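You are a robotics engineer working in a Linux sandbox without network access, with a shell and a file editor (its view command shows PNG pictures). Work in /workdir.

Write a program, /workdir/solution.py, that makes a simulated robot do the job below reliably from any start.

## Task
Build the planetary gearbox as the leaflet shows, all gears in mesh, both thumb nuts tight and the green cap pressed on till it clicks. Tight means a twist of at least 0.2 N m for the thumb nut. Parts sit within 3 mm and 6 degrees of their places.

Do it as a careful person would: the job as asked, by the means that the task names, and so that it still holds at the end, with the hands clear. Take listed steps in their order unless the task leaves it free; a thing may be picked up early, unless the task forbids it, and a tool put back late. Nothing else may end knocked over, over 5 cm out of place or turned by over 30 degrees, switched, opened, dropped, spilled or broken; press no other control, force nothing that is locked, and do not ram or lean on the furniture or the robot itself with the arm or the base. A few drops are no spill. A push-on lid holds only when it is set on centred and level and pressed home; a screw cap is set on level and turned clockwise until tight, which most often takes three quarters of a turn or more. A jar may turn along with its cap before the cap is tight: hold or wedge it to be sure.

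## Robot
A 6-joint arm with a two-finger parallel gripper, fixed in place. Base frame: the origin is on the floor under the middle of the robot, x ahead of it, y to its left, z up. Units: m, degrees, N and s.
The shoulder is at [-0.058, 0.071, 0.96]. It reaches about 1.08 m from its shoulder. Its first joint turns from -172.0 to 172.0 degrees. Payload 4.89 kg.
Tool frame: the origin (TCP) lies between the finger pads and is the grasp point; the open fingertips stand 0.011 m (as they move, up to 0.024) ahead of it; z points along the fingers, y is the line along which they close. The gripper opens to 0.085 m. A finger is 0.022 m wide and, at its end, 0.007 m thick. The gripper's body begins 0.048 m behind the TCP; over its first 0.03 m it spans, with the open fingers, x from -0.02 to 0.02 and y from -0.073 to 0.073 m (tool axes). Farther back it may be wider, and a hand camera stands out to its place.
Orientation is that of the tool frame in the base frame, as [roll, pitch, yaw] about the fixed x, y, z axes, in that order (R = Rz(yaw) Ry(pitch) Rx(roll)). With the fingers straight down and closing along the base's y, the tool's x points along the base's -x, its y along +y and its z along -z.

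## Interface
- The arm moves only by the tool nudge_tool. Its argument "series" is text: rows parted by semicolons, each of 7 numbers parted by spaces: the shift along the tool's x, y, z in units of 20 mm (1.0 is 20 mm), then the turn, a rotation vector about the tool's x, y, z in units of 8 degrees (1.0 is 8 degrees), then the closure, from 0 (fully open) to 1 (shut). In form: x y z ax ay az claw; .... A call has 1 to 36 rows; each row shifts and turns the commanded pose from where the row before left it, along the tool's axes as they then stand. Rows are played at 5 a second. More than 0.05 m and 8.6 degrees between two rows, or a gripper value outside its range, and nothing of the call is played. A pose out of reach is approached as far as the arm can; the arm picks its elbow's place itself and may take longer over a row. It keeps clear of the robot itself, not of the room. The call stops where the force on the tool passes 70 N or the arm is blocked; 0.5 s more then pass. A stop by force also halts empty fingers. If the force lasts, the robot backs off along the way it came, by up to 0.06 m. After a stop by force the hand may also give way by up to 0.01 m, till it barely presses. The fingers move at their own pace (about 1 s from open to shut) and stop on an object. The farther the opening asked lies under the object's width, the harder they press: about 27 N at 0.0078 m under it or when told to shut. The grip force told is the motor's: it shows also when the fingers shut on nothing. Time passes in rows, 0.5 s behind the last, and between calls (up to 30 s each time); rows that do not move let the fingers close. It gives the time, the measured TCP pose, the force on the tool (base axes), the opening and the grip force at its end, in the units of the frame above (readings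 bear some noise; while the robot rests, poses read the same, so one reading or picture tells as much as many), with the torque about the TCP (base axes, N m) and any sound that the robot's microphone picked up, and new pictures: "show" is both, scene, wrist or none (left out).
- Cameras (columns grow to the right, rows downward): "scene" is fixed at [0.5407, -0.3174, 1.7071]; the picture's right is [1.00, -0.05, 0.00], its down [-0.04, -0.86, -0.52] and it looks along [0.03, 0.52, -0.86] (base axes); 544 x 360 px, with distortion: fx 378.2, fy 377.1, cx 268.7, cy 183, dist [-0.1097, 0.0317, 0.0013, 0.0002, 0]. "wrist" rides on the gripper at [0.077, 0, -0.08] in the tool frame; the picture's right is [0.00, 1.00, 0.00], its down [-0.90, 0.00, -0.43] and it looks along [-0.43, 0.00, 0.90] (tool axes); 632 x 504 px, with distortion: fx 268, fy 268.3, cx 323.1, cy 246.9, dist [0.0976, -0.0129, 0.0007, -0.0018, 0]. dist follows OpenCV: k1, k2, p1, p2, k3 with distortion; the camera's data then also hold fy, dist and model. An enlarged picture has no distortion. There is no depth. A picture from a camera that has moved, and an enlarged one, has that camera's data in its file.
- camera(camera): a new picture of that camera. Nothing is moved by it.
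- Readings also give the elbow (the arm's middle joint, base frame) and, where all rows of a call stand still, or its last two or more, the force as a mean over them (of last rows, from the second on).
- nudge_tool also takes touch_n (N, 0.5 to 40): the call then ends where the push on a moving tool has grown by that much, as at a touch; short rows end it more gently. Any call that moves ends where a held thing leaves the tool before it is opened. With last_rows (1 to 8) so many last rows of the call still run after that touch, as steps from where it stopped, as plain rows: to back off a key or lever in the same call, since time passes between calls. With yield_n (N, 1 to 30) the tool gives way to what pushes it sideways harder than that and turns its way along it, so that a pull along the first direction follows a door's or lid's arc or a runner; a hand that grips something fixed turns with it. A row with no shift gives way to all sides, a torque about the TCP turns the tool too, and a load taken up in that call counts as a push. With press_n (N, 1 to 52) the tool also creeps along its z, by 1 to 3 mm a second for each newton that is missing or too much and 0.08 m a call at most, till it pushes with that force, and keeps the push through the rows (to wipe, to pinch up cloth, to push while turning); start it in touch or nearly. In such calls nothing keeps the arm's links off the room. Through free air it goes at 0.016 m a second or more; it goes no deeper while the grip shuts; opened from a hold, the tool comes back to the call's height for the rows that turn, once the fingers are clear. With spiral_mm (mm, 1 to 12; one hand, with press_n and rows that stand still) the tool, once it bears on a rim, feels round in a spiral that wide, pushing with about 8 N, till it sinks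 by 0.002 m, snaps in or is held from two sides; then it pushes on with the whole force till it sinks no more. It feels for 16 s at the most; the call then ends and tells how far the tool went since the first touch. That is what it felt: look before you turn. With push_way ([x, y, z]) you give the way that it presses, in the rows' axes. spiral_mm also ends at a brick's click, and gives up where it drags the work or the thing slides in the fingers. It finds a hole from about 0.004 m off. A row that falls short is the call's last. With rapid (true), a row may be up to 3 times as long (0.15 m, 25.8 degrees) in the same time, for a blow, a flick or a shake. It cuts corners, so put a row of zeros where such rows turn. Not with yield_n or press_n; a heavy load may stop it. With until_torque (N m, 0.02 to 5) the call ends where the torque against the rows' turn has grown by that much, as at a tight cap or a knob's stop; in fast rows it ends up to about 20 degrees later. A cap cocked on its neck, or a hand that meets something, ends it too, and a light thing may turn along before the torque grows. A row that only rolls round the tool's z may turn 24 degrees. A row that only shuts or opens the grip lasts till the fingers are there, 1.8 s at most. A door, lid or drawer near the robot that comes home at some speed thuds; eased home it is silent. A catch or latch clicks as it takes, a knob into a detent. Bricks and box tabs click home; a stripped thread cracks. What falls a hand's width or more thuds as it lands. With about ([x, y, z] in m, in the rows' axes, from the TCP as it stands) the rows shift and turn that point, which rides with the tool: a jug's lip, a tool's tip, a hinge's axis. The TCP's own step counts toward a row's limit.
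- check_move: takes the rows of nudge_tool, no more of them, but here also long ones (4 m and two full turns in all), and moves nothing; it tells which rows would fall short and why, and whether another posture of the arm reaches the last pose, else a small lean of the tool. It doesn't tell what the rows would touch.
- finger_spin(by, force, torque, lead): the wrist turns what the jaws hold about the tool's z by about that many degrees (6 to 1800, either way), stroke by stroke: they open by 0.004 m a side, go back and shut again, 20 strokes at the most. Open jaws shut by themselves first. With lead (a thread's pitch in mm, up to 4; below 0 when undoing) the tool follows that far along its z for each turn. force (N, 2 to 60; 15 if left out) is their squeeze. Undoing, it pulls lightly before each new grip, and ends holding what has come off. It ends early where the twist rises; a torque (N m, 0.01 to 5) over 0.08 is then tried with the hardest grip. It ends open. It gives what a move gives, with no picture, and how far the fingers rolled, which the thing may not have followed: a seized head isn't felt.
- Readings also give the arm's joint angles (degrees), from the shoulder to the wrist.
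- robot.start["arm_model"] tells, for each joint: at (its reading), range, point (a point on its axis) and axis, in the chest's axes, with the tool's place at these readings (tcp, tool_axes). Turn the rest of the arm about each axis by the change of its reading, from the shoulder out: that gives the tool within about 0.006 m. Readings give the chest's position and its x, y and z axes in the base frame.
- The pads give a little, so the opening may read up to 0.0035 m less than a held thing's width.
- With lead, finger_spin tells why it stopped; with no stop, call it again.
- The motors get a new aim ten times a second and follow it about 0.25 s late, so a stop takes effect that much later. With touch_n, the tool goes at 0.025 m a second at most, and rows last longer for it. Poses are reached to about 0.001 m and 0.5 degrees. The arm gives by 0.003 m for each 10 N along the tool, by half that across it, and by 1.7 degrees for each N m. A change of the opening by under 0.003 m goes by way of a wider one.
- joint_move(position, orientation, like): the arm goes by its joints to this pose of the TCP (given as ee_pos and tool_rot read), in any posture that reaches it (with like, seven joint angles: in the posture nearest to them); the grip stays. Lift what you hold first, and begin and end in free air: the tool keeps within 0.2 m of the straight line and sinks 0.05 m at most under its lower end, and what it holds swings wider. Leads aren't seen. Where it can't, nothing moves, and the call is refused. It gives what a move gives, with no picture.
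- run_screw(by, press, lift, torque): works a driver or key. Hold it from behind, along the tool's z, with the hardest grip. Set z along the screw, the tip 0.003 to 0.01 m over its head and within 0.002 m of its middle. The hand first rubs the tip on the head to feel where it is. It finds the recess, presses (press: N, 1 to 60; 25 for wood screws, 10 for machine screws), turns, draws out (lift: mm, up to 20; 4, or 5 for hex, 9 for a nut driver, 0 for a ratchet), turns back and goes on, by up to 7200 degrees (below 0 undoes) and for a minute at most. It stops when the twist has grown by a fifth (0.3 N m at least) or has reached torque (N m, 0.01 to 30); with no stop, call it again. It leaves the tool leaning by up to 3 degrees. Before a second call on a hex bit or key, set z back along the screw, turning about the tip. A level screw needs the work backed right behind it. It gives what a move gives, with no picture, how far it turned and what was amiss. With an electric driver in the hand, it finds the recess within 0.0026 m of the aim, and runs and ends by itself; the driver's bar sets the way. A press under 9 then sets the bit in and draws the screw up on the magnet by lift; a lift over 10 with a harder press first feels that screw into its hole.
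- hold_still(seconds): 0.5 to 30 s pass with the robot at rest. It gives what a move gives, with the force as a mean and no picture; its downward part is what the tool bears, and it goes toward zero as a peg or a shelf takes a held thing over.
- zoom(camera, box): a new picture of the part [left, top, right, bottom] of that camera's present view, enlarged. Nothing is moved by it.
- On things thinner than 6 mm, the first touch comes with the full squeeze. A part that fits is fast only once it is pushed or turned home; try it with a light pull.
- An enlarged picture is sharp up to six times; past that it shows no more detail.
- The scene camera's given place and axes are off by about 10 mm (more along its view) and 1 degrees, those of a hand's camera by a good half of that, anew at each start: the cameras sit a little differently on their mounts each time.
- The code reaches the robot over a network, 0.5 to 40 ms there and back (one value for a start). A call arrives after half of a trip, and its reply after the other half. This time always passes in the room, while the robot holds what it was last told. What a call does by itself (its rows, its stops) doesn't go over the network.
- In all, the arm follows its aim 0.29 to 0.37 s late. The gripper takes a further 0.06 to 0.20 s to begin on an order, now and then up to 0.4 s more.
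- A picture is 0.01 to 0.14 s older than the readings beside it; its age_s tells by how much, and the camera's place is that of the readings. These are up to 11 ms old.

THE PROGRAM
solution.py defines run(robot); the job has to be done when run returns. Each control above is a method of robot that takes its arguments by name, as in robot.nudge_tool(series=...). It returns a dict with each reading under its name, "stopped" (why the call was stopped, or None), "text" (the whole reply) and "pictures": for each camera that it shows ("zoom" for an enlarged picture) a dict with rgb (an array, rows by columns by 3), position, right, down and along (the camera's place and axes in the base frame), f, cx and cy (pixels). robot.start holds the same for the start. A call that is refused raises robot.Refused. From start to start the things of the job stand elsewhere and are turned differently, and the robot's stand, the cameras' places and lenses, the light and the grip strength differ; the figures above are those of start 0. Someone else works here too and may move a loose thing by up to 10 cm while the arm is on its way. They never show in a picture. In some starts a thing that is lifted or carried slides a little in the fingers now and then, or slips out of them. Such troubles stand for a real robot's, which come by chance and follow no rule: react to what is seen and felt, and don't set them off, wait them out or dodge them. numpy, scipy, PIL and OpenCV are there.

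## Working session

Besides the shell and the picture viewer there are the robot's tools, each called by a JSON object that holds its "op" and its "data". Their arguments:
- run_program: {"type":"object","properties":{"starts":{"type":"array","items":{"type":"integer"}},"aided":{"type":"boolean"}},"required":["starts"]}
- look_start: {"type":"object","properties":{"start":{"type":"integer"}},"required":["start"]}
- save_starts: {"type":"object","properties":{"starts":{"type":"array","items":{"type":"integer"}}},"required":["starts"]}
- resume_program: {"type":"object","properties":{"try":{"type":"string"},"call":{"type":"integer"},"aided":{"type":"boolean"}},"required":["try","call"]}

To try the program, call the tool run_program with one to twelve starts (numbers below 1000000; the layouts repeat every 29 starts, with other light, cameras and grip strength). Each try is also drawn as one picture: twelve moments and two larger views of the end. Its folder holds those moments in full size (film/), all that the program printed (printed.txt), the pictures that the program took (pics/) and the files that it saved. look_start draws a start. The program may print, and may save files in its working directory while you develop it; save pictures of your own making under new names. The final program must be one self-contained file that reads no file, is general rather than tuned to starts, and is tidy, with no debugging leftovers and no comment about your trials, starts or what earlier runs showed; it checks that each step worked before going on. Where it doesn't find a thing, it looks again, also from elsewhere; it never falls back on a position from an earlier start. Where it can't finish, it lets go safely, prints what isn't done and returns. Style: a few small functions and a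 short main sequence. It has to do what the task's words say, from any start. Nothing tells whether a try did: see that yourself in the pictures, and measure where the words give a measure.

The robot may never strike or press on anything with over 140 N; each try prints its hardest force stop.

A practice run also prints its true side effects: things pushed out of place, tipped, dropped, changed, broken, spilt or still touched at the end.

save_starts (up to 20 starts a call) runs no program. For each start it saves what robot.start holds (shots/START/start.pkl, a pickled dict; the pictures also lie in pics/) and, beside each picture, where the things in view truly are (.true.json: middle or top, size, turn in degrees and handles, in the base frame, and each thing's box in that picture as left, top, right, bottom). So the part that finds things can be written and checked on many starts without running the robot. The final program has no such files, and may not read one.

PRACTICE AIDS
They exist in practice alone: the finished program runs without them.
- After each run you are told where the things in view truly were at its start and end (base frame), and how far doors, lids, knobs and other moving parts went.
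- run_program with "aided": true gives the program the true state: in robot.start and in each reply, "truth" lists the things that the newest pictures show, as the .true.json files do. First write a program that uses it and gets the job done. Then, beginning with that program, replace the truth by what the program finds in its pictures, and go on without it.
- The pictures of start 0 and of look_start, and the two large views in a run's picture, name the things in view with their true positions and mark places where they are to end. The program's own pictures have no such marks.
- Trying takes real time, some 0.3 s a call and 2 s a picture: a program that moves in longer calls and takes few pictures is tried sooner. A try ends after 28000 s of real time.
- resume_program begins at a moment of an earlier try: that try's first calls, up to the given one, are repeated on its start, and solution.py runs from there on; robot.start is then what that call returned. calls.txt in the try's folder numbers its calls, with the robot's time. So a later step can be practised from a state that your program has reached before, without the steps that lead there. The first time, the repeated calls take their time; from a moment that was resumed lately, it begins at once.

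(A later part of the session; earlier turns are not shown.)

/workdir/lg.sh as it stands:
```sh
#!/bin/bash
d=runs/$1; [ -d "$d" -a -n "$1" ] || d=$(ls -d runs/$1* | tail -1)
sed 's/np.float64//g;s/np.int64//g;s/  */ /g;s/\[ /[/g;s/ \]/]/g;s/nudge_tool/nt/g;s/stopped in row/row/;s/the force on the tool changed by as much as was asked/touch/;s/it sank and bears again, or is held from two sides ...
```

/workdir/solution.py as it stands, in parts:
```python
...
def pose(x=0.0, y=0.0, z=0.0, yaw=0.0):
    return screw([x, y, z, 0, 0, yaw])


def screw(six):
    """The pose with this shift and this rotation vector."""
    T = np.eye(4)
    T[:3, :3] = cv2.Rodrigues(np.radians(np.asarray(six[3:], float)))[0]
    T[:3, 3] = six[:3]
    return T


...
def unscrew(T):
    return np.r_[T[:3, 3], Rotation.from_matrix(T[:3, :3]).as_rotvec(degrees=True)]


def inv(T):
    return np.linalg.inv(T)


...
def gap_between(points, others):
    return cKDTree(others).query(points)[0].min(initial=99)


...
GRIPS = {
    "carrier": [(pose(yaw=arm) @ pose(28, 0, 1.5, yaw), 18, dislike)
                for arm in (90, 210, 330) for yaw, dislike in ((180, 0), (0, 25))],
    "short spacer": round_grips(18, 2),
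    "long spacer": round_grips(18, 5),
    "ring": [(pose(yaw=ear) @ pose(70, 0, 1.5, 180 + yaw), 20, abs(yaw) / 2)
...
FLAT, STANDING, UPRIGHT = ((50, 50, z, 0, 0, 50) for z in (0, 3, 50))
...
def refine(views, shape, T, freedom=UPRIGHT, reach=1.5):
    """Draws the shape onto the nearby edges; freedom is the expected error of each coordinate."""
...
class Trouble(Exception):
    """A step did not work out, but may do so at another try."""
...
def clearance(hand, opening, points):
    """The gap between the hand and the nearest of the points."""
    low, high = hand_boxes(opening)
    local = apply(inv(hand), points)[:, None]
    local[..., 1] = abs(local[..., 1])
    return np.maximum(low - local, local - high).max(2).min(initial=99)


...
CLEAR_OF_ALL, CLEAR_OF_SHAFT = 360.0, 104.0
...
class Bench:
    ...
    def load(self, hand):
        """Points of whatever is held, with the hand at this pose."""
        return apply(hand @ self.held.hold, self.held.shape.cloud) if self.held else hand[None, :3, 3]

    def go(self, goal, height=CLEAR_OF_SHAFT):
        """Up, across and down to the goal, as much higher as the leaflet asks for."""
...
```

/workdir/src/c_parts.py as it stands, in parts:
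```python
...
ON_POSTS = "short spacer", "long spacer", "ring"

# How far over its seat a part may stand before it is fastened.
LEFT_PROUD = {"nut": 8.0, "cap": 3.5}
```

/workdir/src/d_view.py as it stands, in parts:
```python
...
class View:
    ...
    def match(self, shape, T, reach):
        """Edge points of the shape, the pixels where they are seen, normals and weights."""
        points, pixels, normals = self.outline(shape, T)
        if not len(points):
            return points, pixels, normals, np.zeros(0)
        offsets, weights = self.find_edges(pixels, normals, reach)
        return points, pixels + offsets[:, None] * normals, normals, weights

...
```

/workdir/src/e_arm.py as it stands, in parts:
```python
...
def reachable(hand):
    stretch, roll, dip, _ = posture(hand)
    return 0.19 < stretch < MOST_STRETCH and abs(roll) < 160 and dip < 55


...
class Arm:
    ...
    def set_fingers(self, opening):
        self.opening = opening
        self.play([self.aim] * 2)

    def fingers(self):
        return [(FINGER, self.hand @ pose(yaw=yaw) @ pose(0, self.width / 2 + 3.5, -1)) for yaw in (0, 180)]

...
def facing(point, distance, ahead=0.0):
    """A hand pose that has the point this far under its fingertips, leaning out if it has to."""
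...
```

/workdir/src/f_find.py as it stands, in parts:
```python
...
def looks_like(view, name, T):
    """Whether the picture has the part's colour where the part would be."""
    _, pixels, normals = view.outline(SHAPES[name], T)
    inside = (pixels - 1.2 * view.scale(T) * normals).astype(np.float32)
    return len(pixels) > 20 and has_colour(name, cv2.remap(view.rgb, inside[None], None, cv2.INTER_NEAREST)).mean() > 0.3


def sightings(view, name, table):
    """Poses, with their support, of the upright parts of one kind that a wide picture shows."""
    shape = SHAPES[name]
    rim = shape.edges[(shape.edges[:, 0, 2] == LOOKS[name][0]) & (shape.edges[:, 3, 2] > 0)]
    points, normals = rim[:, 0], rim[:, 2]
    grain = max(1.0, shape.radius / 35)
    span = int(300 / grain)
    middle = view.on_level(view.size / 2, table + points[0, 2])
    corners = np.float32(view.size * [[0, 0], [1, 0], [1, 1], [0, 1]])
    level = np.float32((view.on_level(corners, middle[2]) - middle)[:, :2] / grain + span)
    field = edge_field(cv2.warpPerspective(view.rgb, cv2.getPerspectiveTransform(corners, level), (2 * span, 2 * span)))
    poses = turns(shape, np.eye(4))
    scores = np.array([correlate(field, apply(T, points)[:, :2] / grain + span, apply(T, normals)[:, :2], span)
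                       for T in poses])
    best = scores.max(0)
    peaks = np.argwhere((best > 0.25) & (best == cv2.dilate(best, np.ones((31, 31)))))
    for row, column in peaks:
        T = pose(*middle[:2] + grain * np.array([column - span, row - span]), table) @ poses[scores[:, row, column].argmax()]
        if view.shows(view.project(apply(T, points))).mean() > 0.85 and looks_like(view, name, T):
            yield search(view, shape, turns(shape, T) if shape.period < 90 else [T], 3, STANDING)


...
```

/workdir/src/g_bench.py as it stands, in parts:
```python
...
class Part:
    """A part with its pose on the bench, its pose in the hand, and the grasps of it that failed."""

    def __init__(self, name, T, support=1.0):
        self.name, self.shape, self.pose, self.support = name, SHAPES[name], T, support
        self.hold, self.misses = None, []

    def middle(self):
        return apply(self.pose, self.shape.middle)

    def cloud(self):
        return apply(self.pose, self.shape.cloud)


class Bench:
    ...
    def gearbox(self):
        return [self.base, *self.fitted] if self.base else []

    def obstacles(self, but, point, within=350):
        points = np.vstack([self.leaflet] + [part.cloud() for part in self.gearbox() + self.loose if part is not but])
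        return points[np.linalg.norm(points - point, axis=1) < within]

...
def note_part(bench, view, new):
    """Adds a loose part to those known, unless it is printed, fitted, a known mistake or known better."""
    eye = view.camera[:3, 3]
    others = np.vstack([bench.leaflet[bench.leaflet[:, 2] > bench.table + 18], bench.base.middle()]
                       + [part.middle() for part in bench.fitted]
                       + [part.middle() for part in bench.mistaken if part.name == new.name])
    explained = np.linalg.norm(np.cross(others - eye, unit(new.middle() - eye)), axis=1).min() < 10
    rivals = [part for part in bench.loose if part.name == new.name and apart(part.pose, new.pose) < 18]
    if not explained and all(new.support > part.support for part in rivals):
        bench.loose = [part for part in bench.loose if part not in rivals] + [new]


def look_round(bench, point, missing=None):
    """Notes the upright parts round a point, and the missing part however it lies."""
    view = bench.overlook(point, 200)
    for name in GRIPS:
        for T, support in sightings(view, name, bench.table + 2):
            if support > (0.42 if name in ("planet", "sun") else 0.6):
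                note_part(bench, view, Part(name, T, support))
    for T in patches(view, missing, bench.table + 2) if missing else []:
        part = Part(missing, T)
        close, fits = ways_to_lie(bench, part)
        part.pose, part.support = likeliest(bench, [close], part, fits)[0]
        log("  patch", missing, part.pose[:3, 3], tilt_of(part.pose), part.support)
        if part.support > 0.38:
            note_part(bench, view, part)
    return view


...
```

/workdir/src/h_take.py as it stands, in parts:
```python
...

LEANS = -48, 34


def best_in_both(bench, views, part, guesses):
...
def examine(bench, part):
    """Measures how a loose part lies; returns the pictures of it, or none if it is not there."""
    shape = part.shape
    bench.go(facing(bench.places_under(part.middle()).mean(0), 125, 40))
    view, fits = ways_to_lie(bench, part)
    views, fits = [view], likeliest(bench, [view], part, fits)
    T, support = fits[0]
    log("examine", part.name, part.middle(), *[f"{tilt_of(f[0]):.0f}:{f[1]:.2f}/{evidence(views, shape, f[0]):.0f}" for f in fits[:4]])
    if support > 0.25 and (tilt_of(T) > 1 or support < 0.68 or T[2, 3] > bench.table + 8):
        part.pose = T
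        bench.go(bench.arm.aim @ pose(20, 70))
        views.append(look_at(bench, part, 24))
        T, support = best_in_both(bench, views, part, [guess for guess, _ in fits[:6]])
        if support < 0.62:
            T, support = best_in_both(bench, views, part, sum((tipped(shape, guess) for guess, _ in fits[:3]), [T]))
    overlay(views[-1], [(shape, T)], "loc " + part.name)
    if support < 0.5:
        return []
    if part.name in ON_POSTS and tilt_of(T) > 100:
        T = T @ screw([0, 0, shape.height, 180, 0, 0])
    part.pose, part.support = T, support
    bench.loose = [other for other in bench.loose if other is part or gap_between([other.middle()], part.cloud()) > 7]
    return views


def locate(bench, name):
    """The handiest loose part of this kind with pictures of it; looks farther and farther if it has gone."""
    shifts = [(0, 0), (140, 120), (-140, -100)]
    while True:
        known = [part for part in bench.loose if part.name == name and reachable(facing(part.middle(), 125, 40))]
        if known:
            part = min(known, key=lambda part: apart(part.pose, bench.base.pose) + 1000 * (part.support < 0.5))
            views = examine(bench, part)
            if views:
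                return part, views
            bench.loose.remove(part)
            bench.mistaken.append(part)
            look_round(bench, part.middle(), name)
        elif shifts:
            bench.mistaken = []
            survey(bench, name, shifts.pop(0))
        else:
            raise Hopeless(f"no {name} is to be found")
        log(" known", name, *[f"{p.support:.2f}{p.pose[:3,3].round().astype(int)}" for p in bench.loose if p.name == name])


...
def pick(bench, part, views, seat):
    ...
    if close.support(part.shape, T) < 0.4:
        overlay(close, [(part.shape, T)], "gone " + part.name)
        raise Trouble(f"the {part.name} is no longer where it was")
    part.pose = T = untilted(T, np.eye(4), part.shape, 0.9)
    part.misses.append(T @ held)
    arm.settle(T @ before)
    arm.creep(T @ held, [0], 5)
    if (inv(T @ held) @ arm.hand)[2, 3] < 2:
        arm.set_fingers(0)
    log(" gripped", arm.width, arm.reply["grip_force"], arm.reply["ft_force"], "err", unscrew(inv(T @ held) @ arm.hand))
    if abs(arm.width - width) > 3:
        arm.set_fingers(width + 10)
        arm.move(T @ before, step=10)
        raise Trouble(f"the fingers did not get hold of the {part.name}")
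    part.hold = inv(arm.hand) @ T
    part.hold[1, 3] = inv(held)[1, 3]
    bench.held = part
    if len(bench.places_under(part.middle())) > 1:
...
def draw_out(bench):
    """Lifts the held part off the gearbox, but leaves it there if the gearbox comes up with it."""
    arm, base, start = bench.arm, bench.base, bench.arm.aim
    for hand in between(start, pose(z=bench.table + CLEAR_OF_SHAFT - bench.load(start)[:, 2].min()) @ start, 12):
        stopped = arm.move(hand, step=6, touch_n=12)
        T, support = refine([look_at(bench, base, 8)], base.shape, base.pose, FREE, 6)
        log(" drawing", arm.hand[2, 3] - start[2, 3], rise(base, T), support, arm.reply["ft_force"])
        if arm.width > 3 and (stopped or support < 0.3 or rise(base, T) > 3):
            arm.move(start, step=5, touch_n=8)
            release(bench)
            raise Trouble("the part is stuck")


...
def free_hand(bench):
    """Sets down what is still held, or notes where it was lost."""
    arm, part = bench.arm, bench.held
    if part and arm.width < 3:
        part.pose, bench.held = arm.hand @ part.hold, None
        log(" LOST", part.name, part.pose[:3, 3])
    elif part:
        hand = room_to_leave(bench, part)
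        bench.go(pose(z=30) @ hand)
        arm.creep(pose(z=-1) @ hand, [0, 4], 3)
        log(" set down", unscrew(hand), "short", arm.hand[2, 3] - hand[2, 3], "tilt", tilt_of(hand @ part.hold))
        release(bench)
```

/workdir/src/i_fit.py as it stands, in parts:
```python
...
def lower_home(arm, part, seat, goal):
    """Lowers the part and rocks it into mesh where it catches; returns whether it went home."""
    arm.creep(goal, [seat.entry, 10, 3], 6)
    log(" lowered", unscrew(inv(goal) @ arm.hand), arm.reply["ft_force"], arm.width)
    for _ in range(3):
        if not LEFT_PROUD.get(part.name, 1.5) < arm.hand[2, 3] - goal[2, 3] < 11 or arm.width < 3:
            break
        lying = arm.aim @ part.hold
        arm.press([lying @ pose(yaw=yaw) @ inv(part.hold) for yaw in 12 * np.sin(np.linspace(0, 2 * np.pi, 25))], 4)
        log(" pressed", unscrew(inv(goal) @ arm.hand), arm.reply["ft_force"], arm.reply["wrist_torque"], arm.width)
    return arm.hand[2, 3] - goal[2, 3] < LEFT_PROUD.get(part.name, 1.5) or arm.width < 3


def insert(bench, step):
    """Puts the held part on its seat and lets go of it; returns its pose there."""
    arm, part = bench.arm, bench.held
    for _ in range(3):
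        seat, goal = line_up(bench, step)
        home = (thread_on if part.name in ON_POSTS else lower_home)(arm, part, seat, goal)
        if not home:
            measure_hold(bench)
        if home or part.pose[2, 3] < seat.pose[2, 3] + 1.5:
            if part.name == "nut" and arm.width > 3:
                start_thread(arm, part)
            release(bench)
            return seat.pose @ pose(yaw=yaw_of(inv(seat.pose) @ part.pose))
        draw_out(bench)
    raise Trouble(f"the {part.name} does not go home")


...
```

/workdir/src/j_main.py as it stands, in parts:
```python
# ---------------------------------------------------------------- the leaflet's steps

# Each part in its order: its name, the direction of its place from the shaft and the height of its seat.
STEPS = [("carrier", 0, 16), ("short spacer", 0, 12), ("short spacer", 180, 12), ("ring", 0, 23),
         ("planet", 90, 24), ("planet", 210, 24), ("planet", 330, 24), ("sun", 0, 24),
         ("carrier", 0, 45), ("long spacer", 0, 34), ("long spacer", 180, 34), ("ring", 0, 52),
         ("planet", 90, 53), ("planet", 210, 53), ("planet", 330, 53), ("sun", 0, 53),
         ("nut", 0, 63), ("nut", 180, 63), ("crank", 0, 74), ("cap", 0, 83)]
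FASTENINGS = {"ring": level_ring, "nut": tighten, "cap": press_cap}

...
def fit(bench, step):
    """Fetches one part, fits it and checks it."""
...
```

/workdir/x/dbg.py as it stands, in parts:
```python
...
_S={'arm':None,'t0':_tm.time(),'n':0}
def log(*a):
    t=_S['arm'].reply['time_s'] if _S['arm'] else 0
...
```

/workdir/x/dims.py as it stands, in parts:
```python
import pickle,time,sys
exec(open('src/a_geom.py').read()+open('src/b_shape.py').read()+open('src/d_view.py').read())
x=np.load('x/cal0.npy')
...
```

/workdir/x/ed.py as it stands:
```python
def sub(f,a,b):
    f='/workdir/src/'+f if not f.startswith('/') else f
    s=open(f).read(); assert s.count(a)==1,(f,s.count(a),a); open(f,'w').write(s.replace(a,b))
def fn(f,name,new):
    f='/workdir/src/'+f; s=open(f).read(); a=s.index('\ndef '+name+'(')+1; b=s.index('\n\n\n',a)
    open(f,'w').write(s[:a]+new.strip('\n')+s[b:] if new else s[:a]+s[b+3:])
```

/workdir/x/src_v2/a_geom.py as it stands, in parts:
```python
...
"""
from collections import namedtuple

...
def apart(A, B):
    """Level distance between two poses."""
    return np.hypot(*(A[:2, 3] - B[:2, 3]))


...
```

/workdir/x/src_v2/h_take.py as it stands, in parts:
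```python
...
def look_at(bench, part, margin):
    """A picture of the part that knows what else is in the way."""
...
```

View /workdir/v/m.png

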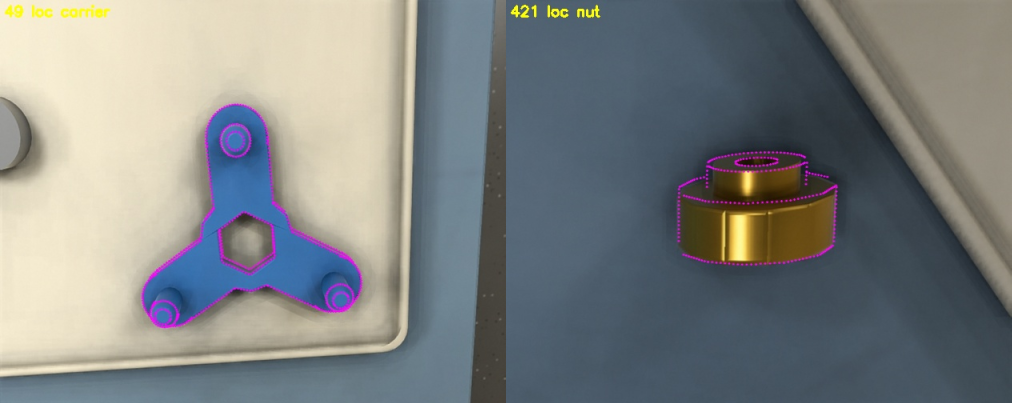

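```bash
cd /workdir && for d in runs/021_start* runs/027_start*; do sed 's/np.float64//g;s/  */ /g' $d/log.txt | grep -E '^\[ *[0-9.]+ c[0-9]+\] (carrier|short spacer|long spacer|ring|planet|sun|nut|crank|cap) 0' | sed 's/\[[^]]*\]//g'; done | python3 -c "
import sys,re,collections
N={'carrier':2,'short spacer':2,'long spacer':2,'ring':2,'planet':6,'sun':2,'nut':2,'crank':1,'cap':1}
T=collections.defaultdict(list);F=collections.defaultdict(list)
for l in sys.stdin:
    n=re.match(r' *([a-z ]+?) 0',l)[1]; v=[float(x) for x in re.findall(r'0\.\d+',l)]
    T[n].append(v[N[n]-1] if len(v)>=N[n] else 0); F[n]+=v[N[n]:]
for n in N: print(n,sorted(T[n])[:8],'false',sorted(F[n])[::-1][:10])
"
```

```text
carrier [0.65, 0.66, 0.67, 0.68, 0.68, 0.68, 0.69, 0.69] false []
short spacer [0.74, 0.74, 0.74, 0.74, 0.75, 0.75, 0.76, 0.76] false [0.82, 0.81, 0.61, 0.6]
long spacer [0.76, 0.76, 0.76, 0.77, 0.77, 0.79, 0.79, 0.81] false [0.84, 0.76, 0.76, 0.75, 0.75, 0.75, 0.7, 0.7, 0.69, 0.69]
ring [0.64, 0.64, 0.71, 0.71, 0.73, 0.73, 0.75, 0.76] false []
planet [0.45, 0.49, 0.49, 0.49, 0.5, 0.52, 0.53, 0.54] false []
sun [0.45, 0.49, 0.5, 0.52, 0.53, 0.53, 0.53, 0.53] false []
nut [0, 0, 0.63, 0.74, 0.75, 0.77, 0.79, 0.79] false []
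crank [0.72, 0.8, 0.8, 0.8, 0.8, 0.8, 0.81, 0.81] false []
cap [0.85, 0.88, 0.88, 0.89, 0.89, 0.89, 0.9, 0.9] false []
```

```bash
cd /workdir && cp -r src x/src_v3 && cat > /tmp/e.py <<'EOF'
exec(open('/workdir/x/ed.py').read())
steps='''# Each part in its order: its name, the direction of its place from the shaft and the height of its seat.
STEPS = [("carrier", 0, 16), ("short spacer", 0, 12), ("short spacer", 180, 12), ("ring", 0, 23),
         ("planet", 90, 24), ("planet", 210, 24), ("planet", 330, 24), ("sun", 0, 24),
         ("carrier", 0, 45), ("long spacer", 0, 34), ("long spacer", 180, 34), ("ring", 0, 52),
         ("planet", 90, 53), ("planet", 210, 53), ("planet", 330, 53), ("sun", 0, 53),
         ("nut", 0, 63), ("nut", 180, 63), ("crank", 0, 74), ("cap", 0, 83)]
'''
sub('j_main.py',steps,'')
sub('c_parts.py','# How far over its seat',steps.replace('Each part in its order',"The leaflet's steps").replace('its name','the part')+'\n# How far over its seat')
sub('j_main.py',"the leaflet's steps","the job")
sub('a_geom.py','import namedtuple','import Counter, namedtuple')
sub('g_bench.py','''    def obstacles(self, but, point, within=350):
        points = np.vstack([self.leaflet] + [part.cloud() for part in self.gearbox() + self.loose if part is not but])
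''','''    def likely(self):
        """The loose parts that were seen best, of each kind no more than are left to fit."""
        ranked = sorted(self.loose, key=lambda part: -part.support)
        left = Counter(step[0] for step in STEPS[len(self.fitted):])
        return sum(([part for part in ranked if part.name == name][:left[name]] for name in left), [])

    def obstacles(self, but, point, within=350):
        parts = [part for part in self.gearbox() + self.likely() if part is not but]
        points = np.vstack([self.leaflet] + [part.cloud() for part in parts])
''')
sub('g_bench.py','''    """A part with its pose on the bench, its pose in the hand, and the grasps of it that failed."""''',
'''    """A part with its pose, how sure that is (1 once examined), its pose in the hand and the grasps that failed."""''')
sub('g_bench.py','''    """Adds a loose part to those known, unless it is printed, fitted, a known mistake or known better."""
''','''    """Adds a loose part to those known, unless it is doubtful, printed, fitted, a known mistake or known better."""
    if not convincing(new.name, new.support) or not reachable(facing(new.middle(), 125, 40)):
        return
''')
sub('g_bench.py','''            if support > (0.42 if name in ("planet", "sun") else 0.6):
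                note_part(bench, view, Part(name, T, support))''','''            note_part(bench, view, Part(name, T, support))''')
sub('g_bench.py','''        if part.support > 0.38:
            note_part(bench, view, part)''','''        note_part(bench, view, part)''')
sub('f_find.py','''def sightings(''','''def convincing(name, support):
    """Whether a fit is good enough; grey parts need a better one, as shadows can pass for them."""
    return support > (0.62 if name in ON_POSTS else 0.4)


def sightings(''')
sub('h_take.py','''    if support < 0.5:
        return []''','''    if not convincing(part.name, support - 0.05):
        return []''')
sub('h_take.py','if support < 0.62:','if support < 0.68:')
sub('h_take.py','part.pose, part.support = T, support','part.pose, part.support = T, 1.0')
sub('h_take.py','''        known = [part for part in bench.loose if part.name == name and reachable(facing(part.middle(), 125, 40))]
''','''        known = [part for part in bench.likely() if part.name == name]
''')
sub('h_take.py','apart(part.pose, bench.base.pose) + 1000 * (part.support < 0.5))','(part.support < 1, apart(part.pose, bench.base.pose)))')
sub('i_fit.py','< arm.hand[2, 3] - goal[2, 3] < 11 or','< arm.hand[2, 3] - goal[2, 3] < max(11, seat.entry - 4) or')
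import re
for f in ('h_take.py','i_fit.py'):
    s=open('/workdir/src/'+f).read(); s=s.replace('arm.width < 3','arm.empty()').replace('arm.width > 3','not arm.empty()'); open('/workdir/src/'+f,'w').write(s)
sub('e_arm.py','''    def fingers(self):''','''    def empty(self):
        return self.width < self.opening + 1.5

    def fingers(self):''')
sub('h_take.py','        arm.set_fingers(0)\n    log(" gripped"','        arm.set_fingers(0 if part.name == "ring" else width - SQUEEZE)\n    log(" gripped"')
sub('h_take.py','LEANS = -48, 34\n','LEANS = -48, 34\nSQUEEZE = 4.5\n')
EOF
python3 /tmp/e.py; grep -n "empty()" src/*.py | cut -c1-150; grep -h "LOST" -B3 runs/027_start1[48]/log.txt | head -3; ./mk.sh 19 'runs/027_start14/state18.pkl'
```

```text
src/h_take.py:166:        if not arm.empty() and (stopped or support < 0.3 or rise(base, T) > 3):
src/h_take.py:218:    if part and arm.empty():
src/i_fit.py:94:        if arm.hand[2, 3] - goal[2, 3] < (seat.entry - 12 if part.name == "ring" else 1.5) or arm.empty():
src/i_fit.py:104:        if not LEFT_PROUD.get(part.name, 1.5) < arm.hand[2, 3] - goal[2, 3] < max(11, seat.entry - 4) or arm.empty():
src/i_fit.py:109:    return arm.hand[2, 3] - goal[2, 3] < LEFT_PROUD.get(part.name, 1.5) or arm.empty()
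src/i_fit.py:121:            if part.name == "nut" and not arm.empty():
[ 940.3 c465]  gripped 18.0 41.7 [1.1, -1.2, -0.4] err [-0.25  0.11  0.21  0.02  0.   -0.22]
[ 940.3 c466]   ! nudge_tool stopped in row 8: the held thing left the tool thud, thud [-1.5, -2.7, 0.0]
[ 942.3 c466] TROUBLE stopped in row 8: the held thing left the tool; the commanded pose is now the measured one
```

{"op": "resume_program", "data": {"try": "027_start14", "call": 458}}

```text
start 14: the program ran to its end; ended at 1021 s after 51 calls; force stops 0; side effects: none; picture: runs/028_start14/film.png
truly, at the start (base frame, m): gearbox base middle [0.733, -0.289, 0.785], turned -146.0 degrees; planet carrier middle [1.033, -0.075, 0.758], turned -97.0 degrees; short spacer middle [0.564, -0.194, 0.745], turned 162.0 degrees; short spacer middle [0.773, -0.033, 0.749], turned 138.0 degrees; ring gear middle [0.902, -0.149, 0.749], turned -135.0 degrees; planet gear middle [0.865, 0.018, 0.754], turned -134.0 degrees; planet gear middle [0.682, -0.174, 0.75], turned 96.0 degrees; planet gear middle [0.733, -0.062, 0.754], turned -45.0 degrees; sun gear middle [0.708, 0.046, 0.754], turned -47.0 degrees; planet carrier middle [0.43, -0.338, 0.758], turned -14.0 degrees; long spacer middle [0.346, -0.381, 0.753], turned -133.0 degrees; long spacer middle [0.44, -0.465, 0.753], turned 131.0 degrees; ring gear middle [0.586, -0.468, 0.749], turned -135.0 degrees; planet gear middle [0.534, -0.146, 0.75], turned 130.0 degrees; planet gear middle [0.357, -0.463, 0.754], turned -25.0 degrees; planet gear middle [0.524, -0.395, 0.754], turned -180.0 degrees
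truly, at the end (base frame, m): gearbox base middle [0.733, -0.289, 0.785], turned -146.0 degrees; planet carrier middle [0.74, -0.287, 0.798], turned -79.0 degrees; ring gear middle [0.733, -0.289, 0.768], turned -146.0 degrees; planet gear middle [0.713, -0.266, 0.802], turned -143.0 degrees; planet gear middle [0.715, -0.264, 0.773], turned 77.0 degrees; planet gear middle [0.72, -0.316, 0.773], turned -134.0 degrees; sun gear middle [0.733, -0.289, 0.777], turned -81.0 degrees; planet carrier middle [0.74, -0.288, 0.769], turned -85.0 degrees; long spacer middle [0.791, -0.25, 0.783], turned -171.0 degrees; ring gear middle [0.733, -0.289, 0.797], turned -146.0 degrees; planet gear middle [0.762, -0.284, 0.802], turned 126.0 degrees; planet gear middle [0.723, -0.317, 0.802], turned -54.0 degrees; planet gear middle [0.762, -0.286, 0.773], turned -134.0 degrees; sun gear middle [0.733, -0.289, 0.806], turned -60.0 degrees; hand crank middle [0.729, -0.289, 0.828], turned 180.0 degrees; thumb nut middle [0.791, -0.25, 0.81], turned -177.0 degrees
Trying again: stopped in row 8: the held thing left the tool; the commanded pose is now the measured one
Trying again: the crank has to be taken hold of anew
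done
```

```bash
cd /workdir; ./lg.sh 028 | cut -c1-220 | head -40
```

```text
[926.8 c459] === step 18 ('crank', 0, 74) real 1349.92 cpu 1.35
[930.9 c461] examine crank [961.16 0.84 756.74] 0:0.79/133 128:0.24/-89 86:0.18/-102
[930.9 c461] grips 4 [43. 75. 59. 89.]
[935.7 c463] second look [-0.11 0.09 -0.24 0. 0. -0.03] 0.71 grip [-23.16 0. 3.51 0. 6. 0.] tilt 6.0 z 4.42
[941.1 c466] gripped 18.1 16.9 [-0.2, -0.5, 0.3] err [-0.2 -0.25 -0.05 0.1 0.1 -0.03]
[941.1 c467] ! nt row 8: the held thing left the tool None [-1.8, 0.4, -1.2]
[943.2 c467] TROUBLE row 8: the held thing left the tool; the commanded pose is now the measured one
[943.2 c467] LOST crank [907.55 -65.77 840.56]
[945.9 c469] examine crank [907.64 -65.77 756.74] 0:0.00/-169
[950.6 c472] patch crank [1006.54 34.36 758.24] 166.92 0.67
[950.6 c472] known crank 0.67[1007 34 758]
[959.1 c474] examine crank [1004.74 31.61 756.74] 167:0.64/83 0:0.35/-46 123:0.27/-79
[962.7 c476] twice 168:0.61 12:0.66 137:0.29
[962.7 c476] twice 12:0.67 158:0.30 151:0.21 154:0.21 156:0.21 156:0.19 171:0.20 173:0.28 166:0.29 21:0.28 20:0.26 12:0.24 5:0.21 10:0.22 14:0.20 17:0.19 14:0.22 99:0.13 109:0.11 122:0.12 147:0.24 151:0.28 153:0.22 127:0
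[962.7 c476] grips 47 [201. 199. 206. 178. 180. 222. 220. 186. 188. 190. 190. 192. 233. 192.]
[969.7 c478] second look [0.09 -0.09 0.19 -0.07 -0.02 -0.06] 0.71 grip [43.65 -3.55 10.41 3.14 11.72 -29.89] tilt 4.01 z 8.35
[974.8 c481] gripped 11.7 19.9 [-1.2, 0.1, 0.5] err [0.11 0. 0.34 0.02 -0.11 0.18]
[979.1 c483] hold [-0.59 2.46 -8.32] [-2.46 -8.02 -4.06] 0.65 11.7
[979.1 c484] base there 0.54
[979.1 c484] TROUBLE the crank has to be taken hold of anew
[986.4 c486] set down [584.58 -103.27 753.28 -27.25 5.87 153.56] short -1.22 tilt 1.5
[991.3 c490] examine crank [632.06 -106.58 756.74] 0:0.80/122 131:0.29/-69
[991.3 c490] grips 3 [20. 27. 32.]
[996.1 c492] second look [0.02 0.13 -0.61 0. 0. -0.03] 0.71 grip [-23. 0. 1.5 0. 0. 0.] tilt 0.0 z 0.67
[1002.4 c495] gripped 17.8 16.1 [-0.2, -0.4, -0.7] err [-0.24 0.17 0.09 0.1 -0.1 -0.02]
[1005.7 c497] hold [-0.19 -0.15 -0.39] [-0.65 0.46 -0.1] 0.61 17.8
[1005.7 c498] base there 0.78
[1008.9 c500] entry err [0.38 -0.21 -0.13 0.04 0.16 -0.04] [0.0, 0.3, -0.7] roll 32.29
[1011.3 c501] lowered [-0.22 -0.1 0.47 0.04 0.16 -0.04] [0.1, 0.4, 0.0] 17.8
[1015.2 c505] base [-0.3 0.2 0. 0. 0. -0.02] 0.79
[1015.2 c506] seen crank [-0.12 -0.09 0.32 -0.49 0.04 0.09] 0.71
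[1016.8 c507] === step 19 ('cap', 0, 83) real 1451.82 cpu 20.84
[1021.0 c509] times {'nt': [25, 44, 75], 'zoom': [16, 18, 0], 'joint_move': [4, 3, 4], 'nt+touch_n': [6, 20, 16]} cpu 20.85
```

```bash
cd /workdir && cat > /tmp/e.py <<'EOF'
exec(open('/workdir/x/ed.py').read())
sub('h_take.py','arm.set_fingers(0 if part.name == "ring" else width - SQUEEZE)','arm.set_fingers(width - (6.5 if part.name == "ring" else 4.5))  # a hard squeeze could shoot it out')
sub('h_take.py','SQUEEZE = 4.5\n','')
sub('i_fit.py','''        seat, goal = line_up(bench, step)
''','''        seat, goal = line_up(bench, step)
        arm.set_fingers(0)
        log(" firmed", arm.width, *firmed(bench))
''')
EOF
python3 /tmp/e.py
cat >> x/dbg.py <<'EOF'
def firmed(bench):
    p=bench.held; v=look_at(bench,p,8); T,s=refine([v],p.shape,p.pose,FLAT)
    return (inv(bench.arm.hand)@T-p.hold)[:3,3], unscrew(inv(p.pose)@T)[5], s


EOF
cat > x/x8.py <<'EOF'
_plain_line_up=line_up
def prepare(bench,k):
    rng=np.random.default_rng(int(abs(bench.arm.lens['cx'])*1000)+SEED)
    _S['rng']=rng; kinds=rng.permutation(len(GRIPS))[:NDROPS]
    _S['drops']={int(rng.choice([i for i,s in enumerate(STEPS) if s[0]==list(GRIPS)[j]])) for j in kinds}; log('drops',sorted(_S['drops']))
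    return k
def line_up(bench,step):
    k=len(bench.fitted); a=bench.arm; rng=_S['rng']
    if k in _S['drops']:
        _S['drops'].remove(k)
        up=pose(z=bench.table+CLEAR_OF_SHAFT-bench.load(a.aim)[:,2].min())@a.aim
        way=(bench.base.pose[:3,3]-up[:3,3])*[1,1,0]
        for _ in range(50):
            h=pose(*way*rng.uniform(0,0.9))@up@pose(z=8)@screw([0,0,0,rng.uniform(-25,25),rng.uniform(-35,35),0])
            if reachable(h) and clearance(h,40,bench.obstacles(bench.held,h[:3,3]))>15 and gap_between(bench.load(h),bench.obstacles(bench.held,h[:3,3]))>10: break
        else: h=up
        bench.go(h); o=a.opening; a.set_fingers(a.width+16); a.set_fingers(o)
        log('######## DROPPED',step[0],a.hand[:3,3],apart(a.hand,bench.base.pose))
        raise Trouble('dropped')
    return _plain_line_up(bench,step)
EOF
./mk.sh 20 none x/x8.py; echo "SEED=1; NDROPS=5" >> solution.py
```

```text
(no output)
```

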